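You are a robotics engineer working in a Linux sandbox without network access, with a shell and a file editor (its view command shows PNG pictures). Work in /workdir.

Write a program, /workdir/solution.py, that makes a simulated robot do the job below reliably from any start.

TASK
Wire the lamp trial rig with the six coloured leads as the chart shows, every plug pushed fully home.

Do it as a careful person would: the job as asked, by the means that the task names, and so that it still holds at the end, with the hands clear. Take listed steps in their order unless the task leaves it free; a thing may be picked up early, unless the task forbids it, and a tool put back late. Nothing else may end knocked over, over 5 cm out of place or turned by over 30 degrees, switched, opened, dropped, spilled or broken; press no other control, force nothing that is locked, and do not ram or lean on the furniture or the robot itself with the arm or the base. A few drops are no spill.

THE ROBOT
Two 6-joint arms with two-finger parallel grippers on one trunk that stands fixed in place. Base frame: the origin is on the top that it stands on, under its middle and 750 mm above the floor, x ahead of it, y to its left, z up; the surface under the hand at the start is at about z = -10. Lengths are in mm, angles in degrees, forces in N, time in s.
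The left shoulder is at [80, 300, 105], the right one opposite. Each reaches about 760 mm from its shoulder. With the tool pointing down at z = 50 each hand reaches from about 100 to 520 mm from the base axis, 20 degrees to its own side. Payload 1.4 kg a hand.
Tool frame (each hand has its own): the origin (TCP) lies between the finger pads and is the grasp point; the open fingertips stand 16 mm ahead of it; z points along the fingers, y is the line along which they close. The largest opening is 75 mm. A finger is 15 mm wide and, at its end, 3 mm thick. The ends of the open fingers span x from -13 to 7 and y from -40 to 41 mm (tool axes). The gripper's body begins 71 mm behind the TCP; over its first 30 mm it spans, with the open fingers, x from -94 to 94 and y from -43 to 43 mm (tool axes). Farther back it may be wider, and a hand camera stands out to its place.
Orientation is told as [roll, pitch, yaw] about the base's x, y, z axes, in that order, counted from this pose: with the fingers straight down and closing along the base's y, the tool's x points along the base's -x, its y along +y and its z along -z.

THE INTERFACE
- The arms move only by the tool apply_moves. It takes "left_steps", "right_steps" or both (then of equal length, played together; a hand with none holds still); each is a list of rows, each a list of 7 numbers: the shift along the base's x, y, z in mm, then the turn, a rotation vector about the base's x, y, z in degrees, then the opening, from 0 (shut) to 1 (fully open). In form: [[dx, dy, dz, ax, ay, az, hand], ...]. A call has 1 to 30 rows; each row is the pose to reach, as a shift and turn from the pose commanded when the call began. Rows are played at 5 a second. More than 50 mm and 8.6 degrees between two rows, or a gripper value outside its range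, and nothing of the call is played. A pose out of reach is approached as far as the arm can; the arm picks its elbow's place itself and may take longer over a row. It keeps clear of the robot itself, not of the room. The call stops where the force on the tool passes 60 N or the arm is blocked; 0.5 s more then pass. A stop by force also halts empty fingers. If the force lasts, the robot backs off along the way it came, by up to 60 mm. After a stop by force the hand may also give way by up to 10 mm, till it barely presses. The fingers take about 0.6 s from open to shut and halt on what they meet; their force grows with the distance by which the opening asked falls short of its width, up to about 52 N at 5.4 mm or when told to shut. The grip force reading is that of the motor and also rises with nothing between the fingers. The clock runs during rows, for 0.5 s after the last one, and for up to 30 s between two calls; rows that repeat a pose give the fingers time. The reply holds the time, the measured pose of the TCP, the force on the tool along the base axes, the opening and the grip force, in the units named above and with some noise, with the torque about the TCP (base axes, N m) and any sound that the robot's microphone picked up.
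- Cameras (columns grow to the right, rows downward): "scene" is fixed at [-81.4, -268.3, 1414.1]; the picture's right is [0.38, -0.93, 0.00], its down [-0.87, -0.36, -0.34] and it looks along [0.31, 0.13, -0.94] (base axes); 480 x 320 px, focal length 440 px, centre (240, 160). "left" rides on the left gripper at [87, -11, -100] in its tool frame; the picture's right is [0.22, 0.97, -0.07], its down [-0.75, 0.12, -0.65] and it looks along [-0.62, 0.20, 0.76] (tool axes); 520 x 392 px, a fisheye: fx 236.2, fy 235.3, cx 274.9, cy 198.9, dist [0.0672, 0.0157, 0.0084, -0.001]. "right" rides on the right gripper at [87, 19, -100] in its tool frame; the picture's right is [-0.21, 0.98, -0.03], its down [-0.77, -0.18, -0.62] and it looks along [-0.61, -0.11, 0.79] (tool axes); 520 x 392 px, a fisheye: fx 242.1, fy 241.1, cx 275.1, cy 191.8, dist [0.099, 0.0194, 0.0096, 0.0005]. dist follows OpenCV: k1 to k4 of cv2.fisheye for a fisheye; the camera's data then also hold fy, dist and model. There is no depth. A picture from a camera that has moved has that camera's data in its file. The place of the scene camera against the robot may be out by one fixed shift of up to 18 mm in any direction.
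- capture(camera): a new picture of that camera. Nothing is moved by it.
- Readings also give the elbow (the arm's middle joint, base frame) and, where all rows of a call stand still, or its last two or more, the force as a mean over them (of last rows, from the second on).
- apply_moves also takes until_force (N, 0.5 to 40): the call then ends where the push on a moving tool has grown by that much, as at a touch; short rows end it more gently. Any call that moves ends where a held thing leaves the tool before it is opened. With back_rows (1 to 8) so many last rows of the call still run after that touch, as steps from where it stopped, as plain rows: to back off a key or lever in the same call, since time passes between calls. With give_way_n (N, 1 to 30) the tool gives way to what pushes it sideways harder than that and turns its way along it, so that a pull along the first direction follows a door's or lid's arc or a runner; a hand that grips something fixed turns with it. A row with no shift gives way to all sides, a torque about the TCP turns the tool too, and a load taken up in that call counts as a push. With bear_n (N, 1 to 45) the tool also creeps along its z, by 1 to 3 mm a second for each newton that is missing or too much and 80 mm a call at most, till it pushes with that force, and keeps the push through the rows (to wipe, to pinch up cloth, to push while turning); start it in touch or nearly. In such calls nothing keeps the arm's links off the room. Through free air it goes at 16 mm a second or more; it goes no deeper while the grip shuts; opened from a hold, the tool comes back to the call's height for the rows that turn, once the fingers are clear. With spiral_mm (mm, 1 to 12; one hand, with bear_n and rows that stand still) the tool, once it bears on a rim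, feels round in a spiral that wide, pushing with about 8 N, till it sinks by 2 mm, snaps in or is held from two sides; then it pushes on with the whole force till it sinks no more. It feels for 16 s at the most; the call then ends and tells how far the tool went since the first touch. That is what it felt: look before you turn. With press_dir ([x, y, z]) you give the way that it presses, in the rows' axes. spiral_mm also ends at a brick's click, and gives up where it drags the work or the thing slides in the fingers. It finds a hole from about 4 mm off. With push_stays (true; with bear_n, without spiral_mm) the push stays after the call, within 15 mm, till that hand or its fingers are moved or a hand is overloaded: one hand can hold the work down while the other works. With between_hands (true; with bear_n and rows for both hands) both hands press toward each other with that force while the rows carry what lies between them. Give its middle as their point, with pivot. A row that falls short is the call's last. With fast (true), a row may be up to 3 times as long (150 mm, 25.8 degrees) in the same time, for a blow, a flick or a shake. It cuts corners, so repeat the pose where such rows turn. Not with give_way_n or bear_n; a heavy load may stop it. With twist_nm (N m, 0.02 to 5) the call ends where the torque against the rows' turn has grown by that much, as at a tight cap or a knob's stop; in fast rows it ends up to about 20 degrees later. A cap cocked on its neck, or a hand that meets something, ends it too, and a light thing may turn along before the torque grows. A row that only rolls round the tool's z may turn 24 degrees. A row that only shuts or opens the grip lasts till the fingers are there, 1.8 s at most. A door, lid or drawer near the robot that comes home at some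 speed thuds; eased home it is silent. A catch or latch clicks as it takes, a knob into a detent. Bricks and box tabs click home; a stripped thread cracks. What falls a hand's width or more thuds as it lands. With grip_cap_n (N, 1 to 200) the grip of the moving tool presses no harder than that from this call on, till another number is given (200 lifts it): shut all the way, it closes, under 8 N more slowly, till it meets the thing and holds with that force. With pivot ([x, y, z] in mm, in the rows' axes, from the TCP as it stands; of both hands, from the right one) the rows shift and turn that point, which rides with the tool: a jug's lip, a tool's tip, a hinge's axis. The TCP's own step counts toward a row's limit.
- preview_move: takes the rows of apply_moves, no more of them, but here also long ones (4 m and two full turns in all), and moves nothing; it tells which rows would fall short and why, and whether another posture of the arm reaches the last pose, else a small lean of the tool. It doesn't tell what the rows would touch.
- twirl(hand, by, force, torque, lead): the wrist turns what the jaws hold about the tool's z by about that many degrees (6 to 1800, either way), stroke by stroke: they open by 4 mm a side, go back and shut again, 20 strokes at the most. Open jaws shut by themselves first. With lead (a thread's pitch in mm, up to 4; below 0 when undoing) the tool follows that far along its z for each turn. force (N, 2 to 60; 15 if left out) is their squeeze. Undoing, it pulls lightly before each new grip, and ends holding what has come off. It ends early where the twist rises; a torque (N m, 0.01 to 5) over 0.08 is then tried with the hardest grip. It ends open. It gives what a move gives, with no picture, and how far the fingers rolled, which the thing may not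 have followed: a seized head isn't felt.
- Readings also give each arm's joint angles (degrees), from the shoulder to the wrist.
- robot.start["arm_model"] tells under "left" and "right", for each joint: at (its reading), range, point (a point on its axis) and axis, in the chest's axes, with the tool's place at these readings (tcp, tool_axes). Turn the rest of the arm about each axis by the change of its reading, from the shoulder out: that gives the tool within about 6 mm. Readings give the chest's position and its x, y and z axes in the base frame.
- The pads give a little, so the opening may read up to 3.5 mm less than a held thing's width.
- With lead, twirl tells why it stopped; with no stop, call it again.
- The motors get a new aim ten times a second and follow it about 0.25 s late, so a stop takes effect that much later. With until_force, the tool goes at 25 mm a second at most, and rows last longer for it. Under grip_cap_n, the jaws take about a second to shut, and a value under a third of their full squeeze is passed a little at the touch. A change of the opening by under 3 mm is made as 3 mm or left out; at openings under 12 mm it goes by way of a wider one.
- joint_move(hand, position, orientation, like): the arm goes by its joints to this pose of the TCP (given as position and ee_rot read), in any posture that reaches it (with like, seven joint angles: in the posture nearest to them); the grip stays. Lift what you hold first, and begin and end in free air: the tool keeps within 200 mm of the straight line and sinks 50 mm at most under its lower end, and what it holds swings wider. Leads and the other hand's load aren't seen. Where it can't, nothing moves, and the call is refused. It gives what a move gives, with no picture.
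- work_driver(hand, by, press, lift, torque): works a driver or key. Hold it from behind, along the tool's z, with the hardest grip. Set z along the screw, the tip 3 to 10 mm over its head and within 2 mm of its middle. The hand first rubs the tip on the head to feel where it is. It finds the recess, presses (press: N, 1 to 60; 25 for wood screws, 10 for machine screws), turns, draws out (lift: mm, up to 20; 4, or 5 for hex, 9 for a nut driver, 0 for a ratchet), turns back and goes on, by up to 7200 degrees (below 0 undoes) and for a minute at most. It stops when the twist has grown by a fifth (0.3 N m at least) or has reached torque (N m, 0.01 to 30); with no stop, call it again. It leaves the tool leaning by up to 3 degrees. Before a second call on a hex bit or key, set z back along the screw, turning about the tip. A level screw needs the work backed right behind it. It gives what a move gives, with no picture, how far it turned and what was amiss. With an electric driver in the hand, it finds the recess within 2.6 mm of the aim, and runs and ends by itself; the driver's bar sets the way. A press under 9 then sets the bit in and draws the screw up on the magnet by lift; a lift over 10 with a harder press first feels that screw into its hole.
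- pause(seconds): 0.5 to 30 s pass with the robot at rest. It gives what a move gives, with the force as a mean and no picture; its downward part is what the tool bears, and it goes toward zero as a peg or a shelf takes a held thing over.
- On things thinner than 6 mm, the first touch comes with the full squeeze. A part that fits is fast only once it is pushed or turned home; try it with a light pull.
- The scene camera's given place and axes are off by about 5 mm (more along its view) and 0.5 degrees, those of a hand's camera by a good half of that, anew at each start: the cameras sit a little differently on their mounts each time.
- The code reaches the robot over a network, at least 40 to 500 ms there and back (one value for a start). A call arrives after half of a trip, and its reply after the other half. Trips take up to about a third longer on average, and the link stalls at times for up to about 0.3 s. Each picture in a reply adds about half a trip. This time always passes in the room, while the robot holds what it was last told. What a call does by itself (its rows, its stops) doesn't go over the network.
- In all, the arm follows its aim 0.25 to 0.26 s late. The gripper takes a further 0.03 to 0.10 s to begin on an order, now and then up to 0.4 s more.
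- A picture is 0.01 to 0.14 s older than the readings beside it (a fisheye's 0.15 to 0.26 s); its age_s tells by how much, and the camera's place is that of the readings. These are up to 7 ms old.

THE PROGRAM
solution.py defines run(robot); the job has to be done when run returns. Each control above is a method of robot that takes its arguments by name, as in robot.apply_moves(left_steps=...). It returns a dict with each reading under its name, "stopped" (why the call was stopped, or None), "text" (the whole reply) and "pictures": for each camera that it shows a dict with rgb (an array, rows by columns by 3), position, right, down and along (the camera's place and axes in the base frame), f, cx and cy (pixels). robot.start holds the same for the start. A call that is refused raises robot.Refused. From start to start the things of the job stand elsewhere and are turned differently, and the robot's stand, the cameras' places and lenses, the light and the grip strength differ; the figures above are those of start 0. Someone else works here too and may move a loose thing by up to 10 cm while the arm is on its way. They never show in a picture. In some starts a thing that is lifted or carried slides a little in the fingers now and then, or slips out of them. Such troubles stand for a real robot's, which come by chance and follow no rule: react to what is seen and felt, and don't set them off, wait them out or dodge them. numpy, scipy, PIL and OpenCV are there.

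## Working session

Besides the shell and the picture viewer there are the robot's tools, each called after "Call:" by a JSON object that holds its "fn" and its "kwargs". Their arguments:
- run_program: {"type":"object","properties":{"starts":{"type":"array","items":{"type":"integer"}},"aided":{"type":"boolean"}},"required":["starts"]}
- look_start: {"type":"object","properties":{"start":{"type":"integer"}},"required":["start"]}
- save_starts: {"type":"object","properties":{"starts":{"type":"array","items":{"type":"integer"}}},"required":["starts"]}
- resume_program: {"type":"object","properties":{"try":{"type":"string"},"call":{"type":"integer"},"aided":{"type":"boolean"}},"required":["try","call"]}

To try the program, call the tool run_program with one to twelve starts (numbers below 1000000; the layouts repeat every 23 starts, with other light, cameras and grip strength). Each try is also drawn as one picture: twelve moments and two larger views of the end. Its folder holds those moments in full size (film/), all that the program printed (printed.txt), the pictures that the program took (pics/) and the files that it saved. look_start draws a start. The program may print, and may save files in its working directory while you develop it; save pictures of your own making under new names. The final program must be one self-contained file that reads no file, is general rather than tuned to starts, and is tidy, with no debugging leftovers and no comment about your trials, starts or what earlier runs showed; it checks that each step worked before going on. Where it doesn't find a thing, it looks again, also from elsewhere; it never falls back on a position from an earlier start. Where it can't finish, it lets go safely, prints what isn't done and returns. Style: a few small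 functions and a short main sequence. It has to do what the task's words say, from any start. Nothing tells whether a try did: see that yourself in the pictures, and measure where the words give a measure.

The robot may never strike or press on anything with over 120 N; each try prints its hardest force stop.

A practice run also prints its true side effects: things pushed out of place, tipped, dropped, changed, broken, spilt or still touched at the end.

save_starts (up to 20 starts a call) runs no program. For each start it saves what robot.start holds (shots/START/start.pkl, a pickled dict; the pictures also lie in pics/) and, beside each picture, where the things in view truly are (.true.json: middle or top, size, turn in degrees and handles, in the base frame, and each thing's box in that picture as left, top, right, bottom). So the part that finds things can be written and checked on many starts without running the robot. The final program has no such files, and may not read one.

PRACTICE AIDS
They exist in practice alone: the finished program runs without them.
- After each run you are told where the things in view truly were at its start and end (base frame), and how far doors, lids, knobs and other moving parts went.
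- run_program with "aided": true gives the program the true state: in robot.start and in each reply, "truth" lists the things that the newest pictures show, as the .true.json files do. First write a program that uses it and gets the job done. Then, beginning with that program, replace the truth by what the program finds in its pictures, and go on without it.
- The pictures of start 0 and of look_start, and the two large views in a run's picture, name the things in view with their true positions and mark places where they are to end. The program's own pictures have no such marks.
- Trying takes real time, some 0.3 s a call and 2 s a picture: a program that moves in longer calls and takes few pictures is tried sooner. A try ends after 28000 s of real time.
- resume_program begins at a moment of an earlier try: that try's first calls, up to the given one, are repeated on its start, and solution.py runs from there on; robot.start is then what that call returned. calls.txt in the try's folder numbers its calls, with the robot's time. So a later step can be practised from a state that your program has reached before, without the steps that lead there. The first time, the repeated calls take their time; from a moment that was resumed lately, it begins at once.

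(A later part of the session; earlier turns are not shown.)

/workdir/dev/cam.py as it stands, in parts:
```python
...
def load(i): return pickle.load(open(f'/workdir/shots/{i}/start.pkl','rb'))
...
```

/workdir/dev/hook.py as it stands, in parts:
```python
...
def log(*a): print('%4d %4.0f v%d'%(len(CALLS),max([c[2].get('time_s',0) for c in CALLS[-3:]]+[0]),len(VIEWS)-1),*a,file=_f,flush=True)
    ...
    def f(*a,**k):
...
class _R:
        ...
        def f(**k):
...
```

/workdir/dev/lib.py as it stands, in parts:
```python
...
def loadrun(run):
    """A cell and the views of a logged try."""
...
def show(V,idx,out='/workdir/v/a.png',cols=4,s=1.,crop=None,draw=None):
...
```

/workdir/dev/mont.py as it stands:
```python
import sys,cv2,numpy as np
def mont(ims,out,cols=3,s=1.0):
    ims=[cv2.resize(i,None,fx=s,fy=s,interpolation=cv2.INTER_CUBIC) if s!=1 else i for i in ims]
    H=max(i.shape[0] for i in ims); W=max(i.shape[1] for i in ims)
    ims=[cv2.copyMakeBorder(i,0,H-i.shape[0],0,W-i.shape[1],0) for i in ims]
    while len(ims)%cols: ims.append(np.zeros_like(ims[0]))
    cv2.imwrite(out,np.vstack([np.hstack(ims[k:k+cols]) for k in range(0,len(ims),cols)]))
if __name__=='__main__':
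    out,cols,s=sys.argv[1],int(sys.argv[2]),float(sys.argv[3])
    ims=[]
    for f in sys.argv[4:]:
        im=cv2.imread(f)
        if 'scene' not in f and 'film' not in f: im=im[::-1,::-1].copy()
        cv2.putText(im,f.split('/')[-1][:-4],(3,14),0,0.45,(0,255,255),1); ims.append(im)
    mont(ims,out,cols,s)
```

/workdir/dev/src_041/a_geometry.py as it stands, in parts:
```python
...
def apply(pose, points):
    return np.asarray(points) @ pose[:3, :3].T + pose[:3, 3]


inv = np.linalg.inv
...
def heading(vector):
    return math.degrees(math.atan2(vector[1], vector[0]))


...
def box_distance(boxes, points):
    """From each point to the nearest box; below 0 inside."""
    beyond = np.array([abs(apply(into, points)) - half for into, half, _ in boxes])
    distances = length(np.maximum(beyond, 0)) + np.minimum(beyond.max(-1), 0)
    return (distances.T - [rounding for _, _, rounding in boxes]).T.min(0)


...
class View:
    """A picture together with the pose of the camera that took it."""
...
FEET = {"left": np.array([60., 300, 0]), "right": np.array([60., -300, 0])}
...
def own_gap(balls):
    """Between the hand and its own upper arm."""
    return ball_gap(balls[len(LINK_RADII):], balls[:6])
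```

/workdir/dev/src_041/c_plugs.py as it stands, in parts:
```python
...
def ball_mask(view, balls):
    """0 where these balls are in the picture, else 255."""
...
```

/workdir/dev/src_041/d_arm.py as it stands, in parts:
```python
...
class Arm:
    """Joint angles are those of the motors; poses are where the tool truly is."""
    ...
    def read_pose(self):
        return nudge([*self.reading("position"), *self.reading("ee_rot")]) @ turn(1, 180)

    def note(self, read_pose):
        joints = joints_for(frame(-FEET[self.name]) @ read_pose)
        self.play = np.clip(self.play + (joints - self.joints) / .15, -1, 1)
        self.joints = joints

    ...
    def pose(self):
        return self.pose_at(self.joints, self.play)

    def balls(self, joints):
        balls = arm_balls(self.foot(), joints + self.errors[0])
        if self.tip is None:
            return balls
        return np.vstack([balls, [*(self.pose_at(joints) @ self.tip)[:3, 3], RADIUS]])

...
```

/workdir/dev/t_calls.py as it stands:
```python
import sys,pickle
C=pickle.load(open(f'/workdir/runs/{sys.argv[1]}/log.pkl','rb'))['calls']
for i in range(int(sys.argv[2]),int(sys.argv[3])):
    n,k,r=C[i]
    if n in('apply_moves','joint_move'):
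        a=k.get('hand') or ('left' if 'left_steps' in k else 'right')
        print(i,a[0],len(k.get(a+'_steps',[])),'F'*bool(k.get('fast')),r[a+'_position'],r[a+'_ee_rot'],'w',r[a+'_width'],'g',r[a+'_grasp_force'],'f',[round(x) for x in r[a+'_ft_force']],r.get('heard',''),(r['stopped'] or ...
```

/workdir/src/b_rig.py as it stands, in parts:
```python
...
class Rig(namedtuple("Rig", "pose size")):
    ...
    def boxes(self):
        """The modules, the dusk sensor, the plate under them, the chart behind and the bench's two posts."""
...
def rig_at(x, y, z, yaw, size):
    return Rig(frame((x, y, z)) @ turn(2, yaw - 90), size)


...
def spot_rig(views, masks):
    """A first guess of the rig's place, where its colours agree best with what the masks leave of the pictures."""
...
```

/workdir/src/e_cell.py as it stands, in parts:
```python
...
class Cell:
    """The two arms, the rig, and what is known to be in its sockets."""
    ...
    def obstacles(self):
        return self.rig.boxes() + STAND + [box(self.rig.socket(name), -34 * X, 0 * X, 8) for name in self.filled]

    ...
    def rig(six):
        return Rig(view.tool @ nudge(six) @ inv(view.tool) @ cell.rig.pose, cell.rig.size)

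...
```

Call:
{"fn": "run_program", "kwargs": {"starts": [6000,6023,6046,6069,6092,6004,6027,6050,6073,6022,6045,6011]}}

```text
start 6000: the program ran to its end; ended at 1742 s after 1622 calls; force stops 0; side effects: none; picture: runs/043_start6000/film.png
truly, at the start (base frame, mm): brown rig lead middle [227.0, -96.0, -2.0]; brown lead plug middle [193.0, 41.0, 2.0], turned 14.0 degrees; brown lead plug middle [322.0, -177.0, 2.0], turned 93.0 degrees; black rig lead middle [138.0, -236.0, -2.0]; black lead plug middle [102.0, -84.0, 2.0], turned 17.0 degrees; black lead plug middle [173.0, -388.0, 2.0], turned -176.0 degrees; purple rig lead middle [194.0, -64.0, 0.0]; purple lead plug middle [97.0, 34.0, 2.0], turned -119.0 degrees; purple lead plug middle [232.0, -200.0, 2.0], turned -11.0 degrees; red rig lead middle [375.0, -360.0, -2.0]; red lead plug middle [204.0, -262.0, 2.0], turned 64.0 degrees; red lead plug middle [472.0, -526.0, 2.0], turned -175.0 degrees; yellow rig lead middle [559.0, -356.0, -2.0]; yellow lead plug middle [448.0, -254.0, 2.0], turned -127.0 degrees; yellow lead plug middle [627.0, -494.0, 2.0], turned 17.0 degrees; white rig lead middle [511.0, -426.0, -2.0]
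truly, at the end (base frame, mm): brown rig lead middle [148.0, 54.0, 22.0]; brown lead plug middle [176.0, 132.0, 37.0], turned -3.0 degrees; brown lead plug middle [239.0, 67.0, 38.0], turned 136.0 degrees; black rig lead middle [272.0, -72.0, 20.0]; black lead plug middle [267.0, 39.0, 38.0], turned 88.0 degrees; black lead plug middle [376.0, -75.0, 37.0], turned -57.0 degrees; purple rig lead middle [311.0, -115.0, 28.0]; purple lead plug middle [321.0, -17.0, 37.0], turned -38.0 degrees; purple lead plug middle [405.0, -103.0, 38.0], turned -46.0 degrees; red rig lead middle [483.0, -295.0, 20.0]; red lead plug middle [438.0, -136.0, 38.0], turned -43.0 degrees; red lead plug middle [635.0, -338.0, 38.0], turned 138.0 degrees; yellow rig lead middle [469.0, -277.0, 22.0]; yellow lead plug middle [466.0, -165.0, 38.0], turned -42.0 degrees; yellow lead plug middle [571.0, -272.0, 38.0], turned 137.0 degrees; white rig lead middle [545.0, -353.0, 23.0]
white lead: no white plug can be found and reached
red lead: the red plug is not where it was seen
red lead: the red plug is not where it was seen
red lead: the red plug is not where it was seen
red lead: the red plug is not where it was seen
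red lead: the red plug is not where it was seen
red lead: the red plug is not where it was seen
red lead: the red plug is not where it was seen
red lead: the red plug is not where it was seen
red lead: the red plug is not where it was seen
red lead: the red plug is not where it was seen
red lead: the red plug is not where it was seen
red lead: the red plug is not where it was seen
red lead: the red plug is not where it was seen
All twelve plugs are home.

start 6023: the program ran to its end; ended at 1539 s after 1075 calls; force stops 0; side effects: none; picture: runs/043_start6023/film.png
truly, at the start (base frame, mm): brown rig lead middle [228.0, -96.0, -2.0]; brown lead plug middle [193.0, 41.0, 2.0], turned 10.0 degrees; brown lead plug middle [323.0, -171.0, 2.0], turned 98.0 degrees; black rig lead middle [138.0, -236.0, -2.0]; black lead plug middle [102.0, -84.0, 2.0], turned 17.0 degrees; black lead plug middle [173.0, -388.0, 2.0], turned -176.0 degrees; purple rig lead middle [195.0, -65.0, 0.0]; purple lead plug middle [97.0, 31.0, 2.0], turned -118.0 degrees; purple lead plug middle [229.0, -201.0, 2.0], turned -16.0 degrees; red rig lead middle [376.0, -360.0, -2.0]; red lead plug middle [205.0, -264.0, 2.0], turned 63.0 degrees; red lead plug middle [472.0, -526.0, 2.0], turned -176.0 degrees; yellow rig lead middle [560.0, -356.0, -2.0]; yellow lead plug middle [448.0, -254.0, 2.0], turned -126.0 degrees; yellow lead plug middle [627.0, -494.0, 2.0], turned 16.0 degrees; white rig lead middle [511.0, -426.0, -2.0]
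truly, at the end (base frame, mm): brown rig lead middle [153.0, 43.0, 28.0]; brown lead plug middle [176.0, 132.0, 37.0], turned -33.0 degrees; brown lead plug middle [239.0, 68.0, 38.0], turned -46.0 degrees; black rig lead middle [270.0, -74.0, 28.0]; black lead plug middle [267.0, 39.0, 38.0], turned -43.0 degrees; black lead plug middle [377.0, -74.0, 38.0], turned -41.0 degrees; purple rig lead middle [312.0, -116.0, 28.0]; purple lead plug middle [321.0, -17.0, 38.0], turned -40.0 degrees; purple lead plug middle [405.0, -103.0, 38.0], turned -47.0 degrees; red rig lead middle [483.0, -294.0, 18.0]; red lead plug middle [438.0, -136.0, 38.0], turned -43.0 degrees; red lead plug middle [635.0, -338.0, 38.0], turned 137.0 degrees; yellow rig lead middle [473.0, -229.0, 53.0]; yellow lead plug middle [466.0, -165.0, 38.0], turned -46.0 degrees; yellow lead plug middle [570.0, -272.0, 38.0], turned -48.0 degrees; white rig lead middle [545.0, -351.0, 20.0]
black lead: the right arm stopped: out of reach
black lead: the plug in SURGE OUT is not home
white lead: the plug doesn't follow the hand
white lead: the plug slipped in the fingers
brown lead: the left arm stopped: out of reach
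All twelve plugs are home.

start 6046: the program ran to its end; ended at 1332 s after 1063 calls; force stops 0; side effects: none; picture: runs/043_start6046/film.png
truly, at the start (base frame, mm): brown rig lead middle [228.0, -96.0, -2.0]; brown lead plug middle [193.0, 41.0, 2.0], turned 12.0 degrees; brown lead plug middle [323.0, -166.0, 2.0], turned 102.0 degrees; black rig lead middle [138.0, -236.0, -2.0]; black lead plug middle [102.0, -84.0, 2.0], turned 17.0 degrees; black lead plug middle [173.0, -388.0, 2.0], turned -176.0 degrees; purple rig lead middle [195.0, -65.0, 0.0]; purple lead plug middle [97.0, 31.0, 2.0], turned -118.0 degrees; purple lead plug middle [228.0, -201.0, 2.0], turned -16.0 degrees; red rig lead middle [375.0, -359.0, -2.0]; red lead plug middle [204.0, -263.0, 2.0], turned 64.0 degrees; red lead plug middle [471.0, -526.0, 2.0], turned -176.0 degrees; yellow rig lead middle [559.0, -356.0, -2.0]; yellow lead plug middle [448.0, -254.0, 2.0], turned -127.0 degrees; yellow lead plug middle [627.0, -494.0, 2.0], turned 17.0 degrees; white rig lead middle [512.0, -426.0, -2.0]
truly, at the end (base frame, mm): brown rig lead middle [146.0, 78.0, 31.0]; brown lead plug middle [176.0, 132.0, 37.0], turned -32.0 degrees; brown lead plug middle [239.0, 68.0, 38.0], turned -45.0 degrees; black rig lead middle [275.0, -74.0, 17.0]; black lead plug middle [267.0, 39.0, 37.0], turned -40.0 degrees; black lead plug middle [377.0, -74.0, 37.0], turned -125.0 degrees; purple rig lead middle [313.0, -117.0, 29.0]; purple lead plug middle [321.0, -17.0, 38.0], turned -45.0 degrees; purple lead plug middle [405.0, -103.0, 38.0], turned -46.0 degrees; red rig lead middle [483.0, -295.0, 21.0]; red lead plug middle [438.0, -136.0, 38.0],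 turned -44.0 degrees; red lead plug middle [635.0, -338.0, 38.0], turned 135.0 degrees; yellow rig lead middle [461.0, -253.0, 25.0]; yellow lead plug middle [466.0, -165.0, 38.0], turned -33.0 degrees; yellow lead plug middle [571.0, -273.0, 37.0], turned -51.0 degrees; white rig lead middle [541.0, -350.0, 24.0]
yellow lead: the plug slipped in the fingers
yellow lead: the plug in WARM IN is not home
yellow lead: the plug in WARM IN is not home
yellow lead: the plug in WARM IN is not home
white lead: the white plug is not where it was seen
white lead: the plug doesn't follow the hand
All twelve plugs are home.

start 6069: the program ran to its end; ended at 1331 s after 1158 calls; force stops 2, the hardest at 102 N; side effects: none; picture: runs/043_start6069/film.png
truly, at the start (base frame, mm): brown rig lead middle [227.0, -96.0, -2.0]; brown lead plug middle [193.0, 41.0, 2.0], turned 11.0 degrees; brown lead plug middle [322.0, -173.0, 2.0], turned 97.0 degrees; black rig lead middle [138.0, -236.0, -2.0]; black lead plug middle [102.0, -84.0, 2.0], turned 17.0 degrees; black lead plug middle [173.0, -388.0, 2.0], turned -176.0 degrees; purple rig lead middle [193.0, -64.0, 0.0]; purple lead plug middle [97.0, 34.0, 2.0], turned -119.0 degrees; purple lead plug middle [232.0, -200.0, 2.0], turned -12.0 degrees; red rig lead middle [375.0, -360.0, -2.0]; red lead plug middle [204.0, -262.0, 2.0], turned 64.0 degrees; red lead plug middle [472.0, -526.0, 2.0], turned -174.0 degrees; yellow rig lead middle [558.0, -356.0, -2.0]; yellow lead plug middle [447.0, -251.0, 2.0], turned -129.0 degrees; yellow lead plug middle [627.0, -493.0, 2.0], turned 19.0 degrees; white rig lead middle [511.0, -426.0, -2.0]
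truly, at the end (base frame, mm): brown rig lead middle [154.0, 43.0, 27.0]; brown lead plug middle [176.0, 133.0, 38.0], turned 131.0 degrees; brown lead plug middle [239.0, 68.0, 38.0], turned -46.0 degrees; black rig lead middle [274.0, -75.0, 25.0]; black lead plug middle [267.0, 39.0, 38.0], turned -35.0 degrees; black lead plug middle [377.0, -74.0, 37.0], turned -59.0 degrees; purple rig lead middle [312.0, -116.0, 27.0]; purple lead plug middle [321.0, -17.0, 38.0], turned -43.0 degrees; purple lead plug middle [405.0, -103.0, 38.0], turned -46.0 degrees; red rig lead middle [482.0, -296.0, 23.0]; red lead plug middle [438.0, -136.0, 38.0], turned -45.0 degrees; red lead plug middle [635.0, -338.0, 38.0], turned 135.0 degrees; yellow rig lead middle [468.0, -275.0, 21.0]; yellow lead plug middle [466.0, -165.0, 38.0], turned 131.0 degrees; yellow lead plug middle [571.0, -272.0, 38.0], turned -49.0 degrees; white rig lead middle [543.0, -349.0, 22.0]
yellow lead: the right arm can't reach
white lead: the white plug is not where it was seen
purple lead: the purple plug is not where it was seen
All twelve plugs are home.

start 6092: the program ran to its end; ended at 1493 s after 1052 calls; force stops 0; side effects: none; picture: runs/043_start6092/film.png
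truly, at the start (base frame, mm): brown rig lead middle [229.0, -94.0, -2.0]; brown lead plug middle [194.0, 40.0, 2.0], turned 13.0 degrees; brown lead plug middle [323.0, -153.0, 2.0], turned 114.0 degrees; black rig lead middle [138.0, -236.0, -2.0]; black lead plug middle [102.0, -84.0, 2.0], turned 17.0 degrees; black lead plug middle [173.0, -388.0, 2.0], turned -176.0 degrees; purple rig lead middle [196.0, -65.0, 0.0]; purple lead plug middle [98.0, 29.0, 2.0], turned -119.0 degrees; purple lead plug middle [219.0, -200.0, 2.0], turned -26.0 degrees; red rig lead middle [380.0, -358.0, -2.0]; red lead plug middle [211.0, -263.0, 2.0], turned 61.0 degrees; red lead plug middle [470.0, -525.0, 2.0], turned -178.0 degrees; yellow rig lead middle [563.0, -355.0, -2.0]; yellow lead plug middle [450.0, -256.0, 2.0], turned -126.0 degrees; yellow lead plug middle [627.0, -493.0, 2.0], turned 12.0 degrees; white rig lead middle [514.0, -426.0, -2.0]
truly, at the end (base frame, mm): brown rig lead middle [145.0, 68.0, 32.0]; brown lead plug middle [176.0, 132.0, 37.0], turned 114.0 degrees; brown lead plug middle [239.0, 68.0, 38.0], turned -46.0 degrees; black rig lead middle [276.0, -18.0, 39.0]; black lead plug middle [267.0, 39.0, 37.0], turned -34.0 degrees; black lead plug middle [377.0, -74.0, 38.0], turned -48.0 degrees; purple rig lead middle [321.0, -117.0, 28.0]; purple lead plug middle [321.0, -17.0, 38.0], turned 32.0 degrees; purple lead plug middle [405.0, -103.0, 38.0], turned 134.0 degrees; red rig lead middle [480.0, -296.0, 25.0]; red lead plug middle [438.0, -136.0, 38.0], turned -46.0 degrees; yellow rig lead middle [467.0, -275.0, 21.0]; yellow lead plug middle [466.0, -165.0, 38.0], turned -44.0 degrees; yellow lead plug middle [571.0, -272.0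, 38.0], turned -45.0 degrees; white rig lead middle [547.0, -356.0, 24.0]; white lead plug middle [494.0, -194.0, 38.0], turned -45.0 degrees
brown lead: the lead was not gripped
brown lead: the plug doesn't follow the hand
All twelve plugs are home.

start 6004: the program ran to its end; ended at 2189 s after 1510 calls; force stops 0; side effects: none; picture: runs/043_start6004/film.png
truly, at the start (base frame, mm): brown rig lead middle [235.0, -31.0, 1.0]; brown lead plug middle [242.0, 114.0, 5.0], turned 169.0 degrees; brown lead plug middle [245.0, -174.0, 5.0], turned -7.0 degrees; black rig lead middle [117.0, -25.0, 3.0]; purple rig lead middle [140.0, 35.0, 1.0]; red rig lead middle [-25.0, -436.0, 1.0]; red lead plug middle [67.0, -610.0, 5.0], turned -142.0 degrees; yellow rig lead middle [223.0, -492.0, 1.0]; yellow lead plug middle [181.0, -347.0, 5.0], turned -131.0 degrees; yellow lead plug middle [249.0, -645.0, 5.0], turned 4.0 degrees; white rig lead middle [209.0, -407.0, 2.0]; white lead plug middle [292.0, -225.0, 5.0], turned 170.0 degrees; white lead plug middle [163.0, -596.0, 5.0], turned 2.0 degrees
truly, at the end (base frame, mm): brown rig lead middle [230.0, 57.0, 28.0]; brown lead plug middle [307.0, 108.0, 40.0], turned 98.0 degrees; brown lead plug middle [306.0, 18.0, 40.0], turned -93.0 degrees; black rig lead middle [232.0, -109.0, 29.0]; black lead plug middle [305.0, -22.0, 40.0], turned -91.0 degrees; black lead plug middle [303.0, -181.0, 41.0], turned 72.0 degrees; purple rig lead middle [249.0, -159.0, 41.0]; purple lead plug middle [305.0, -100.0, 40.0], turned -88.0 degrees; purple lead plug middle [303.0, -221.0, 41.0], turned 105.0 degrees; red rig lead middle [223.0, -402.0, 33.0]; red lead plug middle [302.0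, -267.0, 41.0], turned -95.0 degrees; red lead plug middle [300.0, -549.0, 40.0], turned -94.0 degrees; yellow rig lead middle [227.0, -379.0, 26.0]; yellow lead plug middle [302.0, -307.0, 40.0], turned 91.0 degrees; yellow lead plug middle [301.0, -457.0, 41.0], turned -82.0 degrees; white rig lead middle [224.0, -495.0, 26.0]
yellow lead: the right arm stopped: out of reach
purple lead: the left arm stopped: out of reach
red lead: the lead was not gripped
All twelve plugs are home.

start 6027: the program ran to its end; ended at 1751 s after 1382 calls; force stops 0; side effects: none; picture: runs/043_start6027/film.png
truly, at the start (base frame, mm): brown rig lead middle [235.0, -26.0, 1.0]; brown lead plug middle [245.0, -169.0, 5.0], turned -7.0 degrees; purple lead plug middle [159.0, -97.0, 5.0], turned -74.0 degrees; red rig lead middle [-25.0, -436.0, 1.0]; yellow rig lead middle [223.0, -492.0, 1.0]; yellow lead plug middle [181.0, -347.0, 5.0], turned -132.0 degrees; yellow lead plug middle [249.0, -646.0, 5.0], turned 4.0 degrees; white rig lead middle [209.0, -407.0, 2.0]; white lead plug middle [292.0, -225.0, 5.0], turned 170.0 degrees
truly, at the end (base frame, mm): brown rig lead middle [231.0, 57.0, 25.0]; brown lead plug middle [307.0, 108.0, 39.0], turned 71.0 degrees; brown lead plug middle [306.0, 18.0, 40.0], turned -92.0 degrees; black rig lead middle [240.0, -114.0, 28.0]; black lead plug middle [305.0, -22.0, 40.0], turned -83.0 degrees; black lead plug middle [304.0, -181.0, 41.0], turned -88.0 degrees; purple rig lead middle [232.0, -169.0, 30.0]; purple lead plug middle [304.0, -100.0, 40.0], turned 56.0 degrees; purple lead plug middle [303.0, -221.0, 41.0], turned -88.0 degrees; red rig lead middle [237.0, -417.0, 33.0];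 red lead plug middle [301.0, -267.0, 41.0], turned -91.0 degrees; red lead plug middle [300.0, -549.0, 40.0], turned -97.0 degrees; yellow rig lead middle [227.0, -382.0, 23.0]; yellow lead plug middle [301.0, -307.0, 40.0], turned 89.0 degrees; yellow lead plug middle [301.0, -457.0, 40.0], turned -91.0 degrees; white rig lead middle [227.0, -491.0, 19.0]
yellow lead: the right arm stopped: out of reach
All twelve plugs are home.

start 6050: the program ran to its end; ended at 1359 s after 1217 calls; force stops 0; side effects: none; picture: runs/043_start6050/film.png
truly, at the start (base frame, mm): brown rig lead middle [235.0, -24.0, 1.0]; brown lead plug middle [242.0, 121.0, 5.0], turned 168.0 degrees; brown lead plug middle [245.0, -167.0, 5.0], turned -9.0 degrees; black rig lead middle [120.0, -19.0, 3.0]; black lead plug middle [79.0, 101.0, 5.0], turned 45.0 degrees; black lead plug middle [93.0, -163.0, 5.0], turned 170.0 degrees; purple rig lead middle [140.0, 34.0, 1.0]; purple lead plug middle [107.0, 172.0, 5.0], turned 8.0 degrees; purple lead plug middle [160.0, -98.0, 5.0], turned -75.0 degrees; red rig lead middle [-27.0, -437.0, 1.0]; yellow rig lead middle [223.0, -494.0, 1.0]; yellow lead plug middle [180.0, -349.0, 5.0], turned -130.0 degrees; yellow lead plug middle [249.0, -647.0, 5.0], turned 4.0 degrees; white rig lead middle [209.0, -407.0, 2.0]; white lead plug middle [287.0, -236.0, 5.0], turned -176.0 degrees; white lead plug middle [167.0, -582.0, 5.0], turned 11.0 degrees
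truly, at the end (base frame, mm): brown rig lead middle [231.0, 56.0, 26.0]; brown lead plug middle [308.0, 108.0, 40.0], turned 84.0 degrees; brown lead plug middle [306.0, 18.0, 40.0], turned -98.0 degrees; black rig lead middle [231.0, -108.0, 28.0]; black lead plug middle [305.0, -22.0, 40.0], turned -87.0 degrees; black lead plug middle [304.0, -181.0, 40.0], turned -97.0 degrees; purple rig lead middle [233.0, -168.0, 28.0]; purple lead plug middle [305.0, -100.0, 40.0], turned 35.0 degrees; purple lead plug middle [303.0, -221.0, 40.0], turned -90.0 degrees; red rig lead middle [226.0, -413.0, 26.0]; red lead plug middle [303.0, -267.0, 40.0], turned -89.0 degrees; red lead plug middle [300.0, -549.0, 40.0], turned -99.0 degrees; yellow rig lead middle [228.0, -383.0, 19.0]; yellow lead plug middle [302.0, -307.0, 40.0], turned -90.0 degrees; yellow lead plug middle [301.0, -457.0, 40.0], turned -93.0 degrees; white rig lead middle [227.0, -497.0, 25.0]
purple lead: the left arm stopped: out of reach
All twelve plugs are home.

start 6073: the program ran to its end; ended at 4642 s after 3518 calls; force stops 0; side effects: none; picture: runs/043_start6073/film.png
truly, at the start (base frame, mm): brown rig lead middle [237.0, -29.0, 1.0]; brown lead plug middle [236.0, 117.0, 5.0], turned 174.0 degrees; brown lead plug middle [246.0, -172.0, 5.0], turned -9.0 degrees; black rig lead middle [109.0, -19.0, 1.0]; black lead plug middle [79.0, 118.0, 5.0], turned 28.0 degrees; black lead plug middle [90.0, -167.0, 5.0], turned 172.0 degrees; purple rig lead middle [139.0, 35.0, 1.0]; purple lead plug middle [107.0, 173.0, 5.0], turned 10.0 degrees; purple lead plug middle [159.0, -97.0, 5.0], turned -81.0 degrees; red rig lead middle [-21.0, -437.0, 1.0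]; red lead plug middle [-44.0, -237.0, 5.0], turned -7.0 degrees; red lead plug middle [67.0, -614.0, 5.0], turned -145.0 degrees; yellow rig lead middle [222.0, -492.0, 1.0]; yellow lead plug middle [182.0, -345.0, 5.0], turned -137.0 degrees; yellow lead plug middle [248.0, -645.0, 5.0], turned 4.0 degrees; white rig lead middle [212.0, -392.0, 2.0]
truly, at the end (base frame, mm): brown rig lead middle [233.0, 55.0, 20.0]; brown lead plug middle [308.0, 108.0, 40.0], turned 82.0 degrees; brown lead plug middle [306.0, 18.0, 40.0], turned -96.0 degrees; black rig lead middle [197.0, 34.0, 14.0]; black lead plug middle [305.0, -22.0, 40.0], turned -88.0 degrees; black lead plug middle [200.0, 80.0, 5.0], turned -53.0 degrees; purple rig lead middle [247.0, -152.0, 37.0]; purple lead plug middle [304.0, -100.0, 40.0], turned 57.0 degrees; red rig lead middle [249.0, -411.0, 25.0]; red lead plug middle [300.0, -549.0, 40.0], turned -108.0 degrees; yellow rig lead middle [255.0, -390.0, 33.0]; white rig lead middle [193.0, -444.0, 20.0]; white lead plug middle [105.0, -479.0, 8.0], turned -57.0 degrees
yellow lead: the right arm stopped: out of reach
yellow lead: no yellow plug can be found and reached
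yellow lead: no yellow plug can be found and reached
yellow lead: no yellow plug can be found and reached
yellow lead: the yellow plug was not gripped
white lead: the lead was not gripped
white lead: the white plug was not gripped
white lead: the right arm stopped: out of reach
white lead: the plug in DRIVER 3 is not home
black lead: no black plug can be found and reached
black lead: the lead was not gripped
black lead: the right arm stopped: out of reach
black lead: the lead was not gripped
black lead: no black plug can be found and reached
white lead: the white plug is not where it was seen
white lead: the plug doesn't follow the hand
white lead: no white plug can be found and reached
white lead: the white plug is not where it was seen
white lead: no white plug can be found and reached
CRASH RuntimeError('dev time limit')

start 6022: the program ran to its end; ended at 6478 s after 3830 calls; force stops 0; side effects: none; picture: runs/043_start6022/film.png
truly, at the start (base frame, mm): brown rig lead middle [287.0, 17.0, 2.0]; brown lead plug middle [296.0, 159.0, 6.0], turned -9.0 degrees; brown lead plug middle [342.0, -104.0, 6.0], turned -131.0 degrees; black rig lead middle [108.0, 13.0, 2.0]; black lead plug middle [88.0, 167.0, 5.0], turned 12.0 degrees; black lead plug middle [139.0, -138.0, 5.0], turned -158.0 degrees; purple rig lead middle [189.0, 28.0, 2.0]; purple lead plug middle [222.0, 154.0, 5.0], turned 140.0 degrees; purple lead plug middle [234.0, -94.0, 5.0], turned 11.0 degrees; red rig lead middle [247.0, -500.0, 3.0]; red lead plug middle [272.0, -302.0, 5.0], turned 9.0 degrees; red lead plug middle [300.0, -663.0, 5.0], turned -103.0 degrees; yellow rig lead middle [283.0, -436.0, 2.0]; yellow lead plug middle [309.0, -288.0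, 5.0], turned -21.0 degrees; yellow lead plug middle [335.0, -564.0, 5.0], turned -123.0 degrees; white rig lead middle [238.0, -398.0, 2.0]
truly, at the end (base frame, mm): brown rig lead middle [309.0, 130.0, 30.0]; brown lead plug middle [384.0, 184.0, 40.0], turned -85.0 degrees; brown lead plug middle [389.0, 93.0, 40.0], turned -89.0 degrees; black rig lead middle [324.0, -35.0, 31.0]; black lead plug middle [393.0, 54.0, 40.0], turned -64.0 degrees; black lead plug middle [405.0, -106.0, 41.0], turned -78.0 degrees; purple rig lead middle [331.0, -96.0, 26.0]; purple lead plug middle [399.0, -24.0, 40.0], turned 80.0 degrees; purple lead plug middle [408.0, -145.0, 40.0], turned -89.0 degrees; red rig lead middle [349.0, -236.0, 24.0]; red lead plug middle [386.0, -197.0, 16.0], turned -70.0 degrees; red lead plug middle [411.0, -190.0, 41.0], turned -86.0 degrees; yellow rig lead middle [346.0, -307.0, 24.0]; yellow lead plug middle [414.0, -229.0, 40.0], turned 77.0 degrees; yellow lead plug middle [427.0, -379.0, 40.0], turned -88.0 degrees; white rig lead middle [374.0, -403.0, 15.0]
brown lead: the plug didn't go into SURGE IN
yellow lead: the plug doesn't follow the hand
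red lead: the red plug is not where it was seen
red lead: no red plug can be found and reached
red lead: no red plug can be found and reached
red lead: no red plug can be found and reached
red lead: the red plug is not where it was seen
red lead: the red plug is not where it was seen
red lead: the red plug is not where it was seen
red lead: no red plug can be found and reached
red lead: no red plug can be found and reached
red lead: no red plug can be found and reached
red lead: no red plug can be found and reached
red lead: the red plug is not where it was seen
red lead: no red plug can be found and reached
red lead: the red plug is not where it was seen
red lead: the lead was not gripped
red lead: the red plug is not where it was seen
red lead: no red plug can be found and reached
red lead: no red plug can be found and reached
red lead: no red plug can be found and reached
red lead: no red plug can be found and reached
red lead: no red plug can be found and reached
red lead: the red plug is not where it was seen
red lead: the lead was not gripped
red lead: no red plug can be found and reached
red lead: no red plug can be found and reached
red lead: no red plug can be found and reached
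red lead: no red plug can be found and reached
red lead: no red plug can be found and reached
red lead: no red plug can be found and reached
red lead: no red plug can be found and reached
red lead: no red plug can be found and reached
red lead: no red plug can be found and reached
red lead: no red plug can be found and reached
red lead: no red plug can be found and reached
red lead: no red plug can be found and reached
red lead: no red plug can be found and reached
red lead: no red plug can be found and reached
Not done: no plug is home in COOL IN.

start 6045: the program ran to its end; ended at 1402 s after 1059 calls; force stops 0; side effects: none; picture: runs/043_start6045/film.png
truly, at the start (base frame, mm): brown rig lead middle [301.0, 15.0, 2.0]; brown lead plug middle [297.0, 159.0, 5.0], turned 171.0 degrees; brown lead plug middle [345.0, -121.0, 5.0], turned 31.0 degrees; black rig lead middle [113.0, 6.0, 2.0]; black lead plug middle [90.0, 160.0, 5.0], turned 15.0 degrees; black lead plug middle [138.0, -148.0, 5.0], turned 174.0 degrees; purple rig lead middle [212.0, 30.0, 2.0]; purple lead plug middle [216.0, 172.0, 5.0], turned 167.0 degrees; purple lead plug middle [227.0, -106.0, 5.0], turned -16.0 degrees; red rig lead middle [247.0, -495.0, 3.0]; red lead plug middle [275.0, -296.0, 5.0], turned 1.0 degrees; red lead plug middle [301.0, -667.0, 5.0], turned -113.0 degrees; yellow rig lead middle [289.0, -431.0, 2.0]; yellow lead plug middle [313.0, -281.0, 5.0], turned -21.0 degrees; yellow lead plug middle [335.0, -566.0, 5.0], turned -133.0 degrees; white rig lead middle [236.0, -395.0, 2.0]
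truly, at the end (base frame, mm): brown rig lead middle [310.0, 130.0, 29.0]; brown lead plug middle [384.0, 184.0, 40.0], turned -78.0 degrees; brown lead plug middle [390.0, 93.0, 40.0], turned 108.0 degrees; black rig lead middle [324.0, -34.0, 30.0]; black lead plug middle [393.0, 54.0, 40.0], turned -78.0 degrees; black lead plug middle [405.0, -106.0, 41.0], turned -86.0 degrees; purple rig lead middle [330.0, -94.0, 27.0]; purple lead plug middle [399.0, -24.0, 40.0], turned 85.0 degrees; purple lead plug middle [408.0, -145.0, 41.0], turned -84.0 degrees; red rig lead middle [344.0, -333.0, 19.0]; red lead plug middle [410.0, -191.0, 40.0], turned -78.0 degrees; red lead plug middle [434.0, -471.0, 40.0], turned -88.0 degrees; yellow rig lead middle [345.0, -317.0, 28.0]; yellow lead plug middle [414.0, -230.0, 40.0], turned 51.0 degrees; yellow lead plug middle [427.0, -380.0, 40.0], turned -92.0 degrees; white rig lead middle [358.0, -418.0, 22.0]
All twelve plugs are home.

start 6011: the program ran to its end; ended at 940 s after 703 calls; force stops 0; side effects: none; picture: runs/043_start6011/film.png
truly, at the start (base frame, mm): brown rig lead middle [346.0, 5.0, 2.0]; brown lead plug middle [315.0, 119.0, 5.0], turned -115.0 degrees; brown lead plug middle [299.0, -127.0, 5.0], turned -27.0 degrees; black rig lead middle [183.0, 16.0, 2.0]; black lead plug middle [172.0, 161.0, 5.0], turned 17.0 degrees; black lead plug middle [123.0, -118.0, 5.0], turned -15.0 degrees; purple rig lead middle [237.0, 49.0, 2.0]; purple lead plug middle [224.0, 181.0, 5.0], turned 12.0 degrees; purple lead plug middle [238.0, -82.0, 5.0], turned 24.0 degrees; red rig lead middle [211.0, -512.0, 3.0]; red lead plug middle [306.0, -665.0, 5.0], turned -118.0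 degrees; yellow rig lead middle [303.0, -400.0, 2.0]; yellow lead plug middle [316.0, -256.0, 5.0], turned -42.0 degrees; yellow lead plug middle [355.0, -544.0, 5.0], turned -156.0 degrees; white rig lead middle [214.0, -472.0, 3.0]
truly, at the end (base frame, mm): brown rig lead middle [314.0, 131.0, 26.0]; brown lead plug middle [390.0, 180.0, 39.0], turned -72.0 degrees; brown lead plug middle [389.0, 89.0, 40.0], turned 92.0 degrees; black rig lead middle [317.0, -34.0, 30.0]; black lead plug middle [389.0, 51.0, 40.0], turned -65.0 degrees; black lead plug middle [391.0, -112.0, 40.0], turned -94.0 degrees; purple rig lead middle [319.0, -99.0, 29.0]; purple lead plug middle [390.0, -28.0, 40.0], turned -85.0 degrees; purple lead plug middle [391.0, -151.0, 40.0], turned -97.0 degrees; red rig lead middle [324.0, -344.0, 30.0]; red lead plug middle [391.0, -195.0, 40.0], turned 91.0 degrees; red lead plug middle [393.0, -477.0, 40.0], turned 88.0 degrees; yellow rig lead middle [318.0, -317.0, 23.0]; yellow lead plug middle [391.0, -234.0, 40.0], turned -78.0 degrees; yellow lead plug middle [393.0, -385.0, 40.0], turned -93.0 degrees; white rig lead middle [321.0, -420.0, 27.0]
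red lead: the red plug is not where it was seen
All twelve plugs are home.
```

```bash
cd /workdir && grep -n -B7 -A4 "passed its limit" runs/043_start6069/dev.txt | cut -c1-170 | head -60; grep -h -o "passed its limit at [0-9]* N" runs/0[34]*/dev.txt | sort | uniq -c
```

```text
1:  21   31 v4 EXTRA {'stopped in row 6 (left hand)': 'the force on the tool passed its limit at 74 N (the readings are from after the stop); the commanded pose is now th
2:  24   34 v4 EXTRA {'stopped in row 4 (left hand)': 'the force on the tool passed its limit at 102 N (the readings are from after the stop); the commanded pose is now t
3-  88  109 v23 plain [-0.4  0.9  1.3] [14 16 12]
4-  92  142 v24 plain [0.9 1.4 1.6] [16 17 11]
5-  96  144 v25 plain [1.4 1.5 1.6] [17 16 11]
6-  96  144 v25 read_chart  {'brown': ['SUPPLY OUT', 'SURGE IN'], 'black': ['SURGE OUT', 'DRIVER IN'], 'purple': ['DUSK OUT', 'DRIVER DIM'], 'red': ['DRIVER 1', 'COOL IN'
      2 passed its limit at 102 N
      2 passed its limit at 61 N
      3 passed its limit at 63 N
      2 passed its limit at 70 N
      2 passed its limit at 74 N
```

```bash
cd /workdir && python3 dev/t_calls.py 043_start6069 14 30 | cut -c1-220; cat > /tmp/a.py <<'E'
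exec(open('dev/lib.py').read())
c,V,C=loadrun('043_start6069')
print(c.D['numbers'])
import glob
print(sorted(glob.glob('runs/043_start6069/pics/*'))[:8])
S=c.D['start']; arms=[Arm(type('R',(),dict(start=S)),n) for n in FEET]
sc=View(S['pictures']['scene']); vs=[View(S['pictures'][n]) for n in FEET]
for v,a in zip(vs,arms): v.tool=a.read_pose(); v.opening=75
g=spot_rig([sc,*vs],[ball_mask(sc,np.vstack([a.balls(a.joints) for a in arms])),*map(gripper_mask,vs)]); print(g.pose[:3,3],heading(g.pose[:,1]))
a=c.arms[0]; print(a.errors[0],a.errors[2])
for i in (17,18,19,20,21,22,23,24):
    if C[i][0]=='apply_moves':
        a.reply=C[i][2]; a.note(a.read_pose()); b=a.balls(a.joints); B=c.obstacles()
        d=np.array([box_distance([x],b[:,:3])-b[:,3] for x in B])[:,3:]; k=np.unravel_index(d.argmin(),d.shape)
        print(i,a.joints,d.min(),k,len(b),b[k[1]+3],C[i][2]['left_ft_force'],own_gap(b))
show(V,[0,2,3,4,5,6],cols=3,s=.9)
E
python3 /tmp/a.py
```

```text
16 l 11  [136.1, 139.4, 127.1] [-6.9, -29.0, 20.4] w 26.9 g 0.1 f [-1, 7, 40]  
17 l 0  [139.4, 143.9, 132.3] [-7.1, -30.2, 21.3] w 27.5 g 0.1 f [-1, 2, 6]  
20 l 10  [150.4, 137.7, 125.6] [16.9, -4.7, 2.0] w 32.6 g 3.8 f [1, 0, -1]  stopped in row 6 (left hand): the force on the tool passed its limit a
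21 l 7  [149.8, 137.8, 130.9] [10.0, -21.6, 13.3] w 27.2 g 3.0 f [-2, 3, 13]  
23 l 10  [144.0, 137.5, 125.1] [21.1, -15.4, -4.6] w 28.2 g 6.9 f [-5, 8, 12]  stopped in row 4 (left hand): the force on the tool passed its limit a
24 l 6  [147.4, 138.4, 130.0] [10.9, -21.9, 16.1] w 27.2 g 3.1 f [-3, -3, 5]  
26 l 10  [88.8, 63.7, 120.4] [0.0, -10.8, -14.1] w 26.6 g 0.1 f [0, 1, -1]  
27 l 0  [89.1, 64.0, 120.3] [0.0, -10.8, -14.0] w 26.6 g 0.0 f [0, 0, 0]  
[np.float64(435.82089468354343), np.float64(-118.78596111385085), np.float64(46.22745970031283), 45.77390956465802, np.float64(1.0126476377241522)]
['runs/043_start6069/pics/000_left.json', 'runs/043_start6069/pics/000_left.png', 'runs/043_start6069/pics/000_right.json', 'runs/043_start6069/pics/000_right.png', 'runs/043_start6069/pics/000_scene.json', 'runs/043_start6069/pics/000_scene.png', 'runs/043_start6069/pics/001_scene.json', 'runs/043_start6069/pics/001_scene.png']
[ 465. -128.   35.] 45.00000000000001
[ 1.   -0.02 -0.77  5.74  0.85 -2.66] [ 0.36  1.24 -0.73  0.48 -0.96  0.  ]
20 [-59.61  -2.75 108.5   87.15  11.96 -63.67] 2.4535346609796846 (np.int64(0), np.int64(17)) 63 [138.27 172.59 129.65   3.  ] [0.6, 0.3, -1.3] 90.00621406784057
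21 [-68.28 -11.56 113.25  85.7   22.58 -84.97] 0.03852338839230374 (np.int64(0), np.int64(18)) 63 [156.44 149.59 125.85   3.  ] [-2.3, 2.7, 12.6] 90.88780361541706
23 [-70.11  -3.85 109.94  87.95  22.01 -71.14] 2.7253329187960134 (np.int64(0), np.int64(17)) 63 [138.41 174.06 129.93   3.  ] [-5.1, 8.2, 12.3] 89.3660163500362
24 [-68.73 -10.46 112.8   87.34  22.45 -88.87] -0.015194896592943152 (np.int64(0), np.int64(18)) 63 [154.87 150.87 125.42   3.  ] [-3.0, -2.6, 4.8] 89.04236173720719
```

View /workdir/v/a.png

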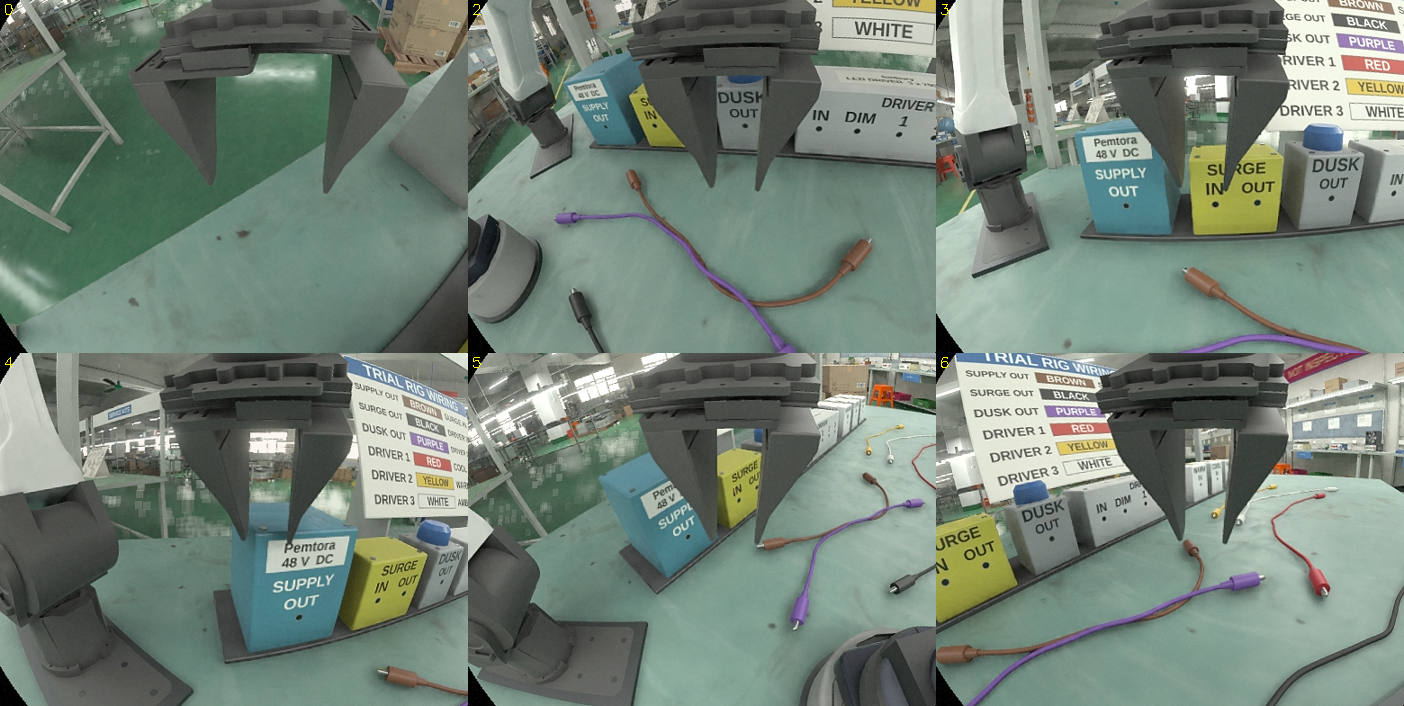

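```bash
cd /workdir && sed -n 75,170p src/b_rig.py; cat > dev/t_calgap.py <<'E'
exec(open('dev/lib.py').read())
from multiprocessing import Pool
def one(f):
    try: D=pickle.load(open(f,'rb'))
    except Exception: return
    if not D['snaps'] or D['calls'][0][0]=='old': return
    g=globals(); g['look_for_rig']=lambda *v:rig_at(*D['numbers']); c=Cell(type('R',(),dict(start=D['start'])))
    for a,e in zip(c.arms,D['errors']): a.errors=e
    S=D['snaps'][min(D['snaps'])]; out=[]
    for n,j,m in S['cell']['views']:
        a=c.arms[n=='right']; b=a.balls(j); d=box_distance(c.rig.boxes(),b[3:,:3])-b[3:,3]; out.append((d.min(),n,apply(inv(c.rig.pose),b[3+d.argmin(),:3]).round()))
    out.sort(key=lambda x:x[0]); return out[0][0],f[5:-8],int(f[5:-8].split('t')[-1])%23,out[0][1:],[round(o[0]) for o in out[:4]]
with Pool(4) as p: R=[r for r in p.map(one,sorted(glob.glob('runs/03[78]*/log.pkl')+glob.glob('runs/04*/log.pkl'))) if r]
R.sort(key=lambda r:r[0]); print(len(R),np.percentile([r[0] for r in R],[5,25,50,75]))
for r in R[:14]: print(*r[1:])
E
python3 dev/t_calgap.py
```

```text
        boxes += [box(self.pose @ BOARD, (-215, -3, -50), (245, 40, 440))]
        return boxes + [box(self.pose @ frame(across * X), (-42, 280, -50), (42, 365, 1000)) for across in (-708, 732)]


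def rig_at(x, y, z, yaw, size):
    return Rig(frame((x, y, z)) @ turn(2, yaw - 90), size)


def tints(rgb):
    """Brightness and two hues, on a scale on which a change of the light is only a shift."""
    mix = np.array([[.2, .2, .2], [1, 1, -2], [-2, 2, 0]], np.float32)
    return np.log(np.asarray(rgb, np.float32) + 15) @ mix.T


def colour_sketch():
    """Points on and around the rig, with their colours."""
    dots = []
    for middle, width, depth, top, colour in MODULES.values():
        for across in middle + np.linspace(-.3, .3, 3) * width:
            dots += [((across, .25 * depth, top), colour), ((across, .75 * depth, top), colour),
                     ((across, 0, -12), colour)]
    dots += [((across, back, -SOCKET_HEIGHT), (45, 45, 45)) for across in (-320, -120, 123, 138, 237, 329)
             for back in (5, 25)]
    dots += [((across, back, -SOCKET_HEIGHT - PLATE), (95, 135, 130)) for across in range(-400, 401, 50)
             for back in (-30, -60)]
    dots += [((across, back, -SOCKET_HEIGHT - PLATE), (95, 135, 130)) for across in (-480, 480) for back in (-20, 20)]
    for up in CHART_ROWS[:-1]:
        dots += [(apply(BOARD, (across, 0, up)), (130, 90, 80)) for across in (-50, 60)]
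        dots += [(apply(BOARD, (across, 0, up - 21)), (195, 195, 195)) for across in (-180, -100, 110, 190)]
    return np.array([place for place, _ in dots]), tints([colour for _, colour in dots])


def spot_rig(views, masks):
    """A first guess of the rig's place, where its colours agree best with what the masks leave of the pictures."""
    places, wanted = colour_sketch()
    images = [np.dstack([cv2.GaussianBlur(tints(view.rgb), (0, 0), 1.5), mask]) for view, mask in zip(views, masks)]

    def agreement(origins, yaw):
        points = origins[:, None] + apply(turn(2, yaw - 90), places)
        total = 0
        for view, image in zip(views, images):
            sampled = view.sample(image, points)
            seen = sampled[..., 3:] > 250
            count = seen.sum(1, keepdims=True) + 1e-6
            found, sought = ((part - (part * seen).sum(1, keepdims=True) / count) * seen * (2.5, 1, 1)
                             for part in (sampled[..., :3], wanted))
            spread = np.sqrt(((found ** 2).sum((1, 2)) + 5) * ((sought ** 2).sum((1, 2)) + 5))
            total = total + np.maximum((found * sought).sum((1, 2)) / spread, 0) ** 2 * count.ravel()
        return total.max(), *origins[total.argmax()], yaw

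    origins = grid(np.arange(150, 700, 15.), np.arange(-450, 450, 15.), [35]).reshape(-1, 3)
    _, x, y, z, yaw = max(agreement(origins, yaw) for yaw in range(-75, 76, 3))
    origins = grid(x + np.arange(-20, 21, 4), y + np.arange(-20, 21, 4), [z]).reshape(-1, 3)
    return rig_at(*max(agreement(origins, yaw + by) for by in range(-3, 4))[1:], 1)


def peak(scores):
    """The highest score and its place, between the pixels, from the middle of the array."""
    i, j = np.unravel_index(scores[1:-1, 1:-1].argmax(), np.subtract(scores.shape, 2))
    near = scores[i:i + 3, j:j + 3]
    if near.max() > near[1, 1]:
        return 0, np.zeros(2)
    between = [(line[0] - line[2]) / (2 * (line[0] - 2 * line[1] + line[2]) - 1e-9) for line in (near[:, 1], near[1])]
    return near[1, 1], np.array([i + 1, j + 1]) + between - (np.array(scores.shape) - 1) / 2


def find_marks(view, rig, reach, marks=MARKS):
    """The marks seen within reach of where they are expected: module's middle, place, and ray from the camera."""
    grey = cv2.cvtColor(view.rgb, cv2.COLOR_RGB2GRAY).astype(np.float32)
    eye = apply(inv(rig.pose), view.pose[:3, 3])
    found = []
    for middle, place, look in marks:
        distance = length(eye - middle - place)
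        if -eye[1] < distance * max(.35, distance / 560):
            continue
        rows, columns = (np.arange(n + round(2 * reach / FINE)) * FINE for n in look.shape)
        window = rig.points(middle, place + grid(rows.mean() - rows, [0], columns - columns.mean())[:, 0, :, ::-1])
        score, (down, right) = peak(cv2.matchTemplate(view.sample(grey, window), look, cv2.TM_CCOEFF_NORMED))
        if score > (0.88 if place[2] == 0 else 0.75):
            seen = rig.points(middle, place + FINE * np.array([right, 0, -down]))
            found.append((middle, place, unit(apply(inv(view.pose), seen))))
    return np.array(found).reshape(-1, 3, 3)


def find_names(view, rig, reach):
    """Of the marks only the modules' names, which can't be mistaken, sought at several depths."""
    return np.vstack([find_marks(view, Rig(rig.pose @ frame(depth * Y), rig.size), reach, MARKS[:len(MODULES)])
                      for depth in np.linspace(-.6, .6, 5) * reach])


50 [10.14 30.73 44.88 53.05]
043_start6069 20 ('left', array([-419.,   10.,   81.])) [0, 17, 31, 36]
041_start5034 20 ('left', array([-416.,   -4.,   81.])) [1, 21, 24, 26]
043_start6092 20 ('left', array([-411.,   -4.,   82.])) [3, 13, 28, 33]
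043_start6023 20 ('left', array([-399.,  -21.,   84.])) [19, 27, 32, 32]
038_start2343 20 ('left', array([-404.,  -19.,   92.])) [21, 27, 30, 33]
043_start6004 1 ('left', array([-292.,  -19.,   64.])) [24, 24, 31, 35]
038_start2311 11 ('right', array([-57., -14.,  71.])) [25, 38, 55, 56]
040_start5011 20 ('left', array([-401.,  -24.,   93.])) [26, 27, 30, 31]
043_start6046 20 ('left', array([-271.,  -23.,   64.])) [26, 27, 29, 30]
043_start6050 1 ('left', array([-408.,  -29.,   83.])) [27, 34, 38, 54]
041_start5061 1 ('left', array([-410.,  -29.,   82.])) [27, 35, 37, 37]
041_start5080 20 ('left', array([-198.,   -8.,   89.])) [28, 31, 32, 35]
043_start6073 1 ('right', array([-384.,  -29.,   93.])) [30, 35, 45, 49]
041_start5038 1 ('left', array([-409.,  -34.,   83.])) [32, 34, 38, 52]
```

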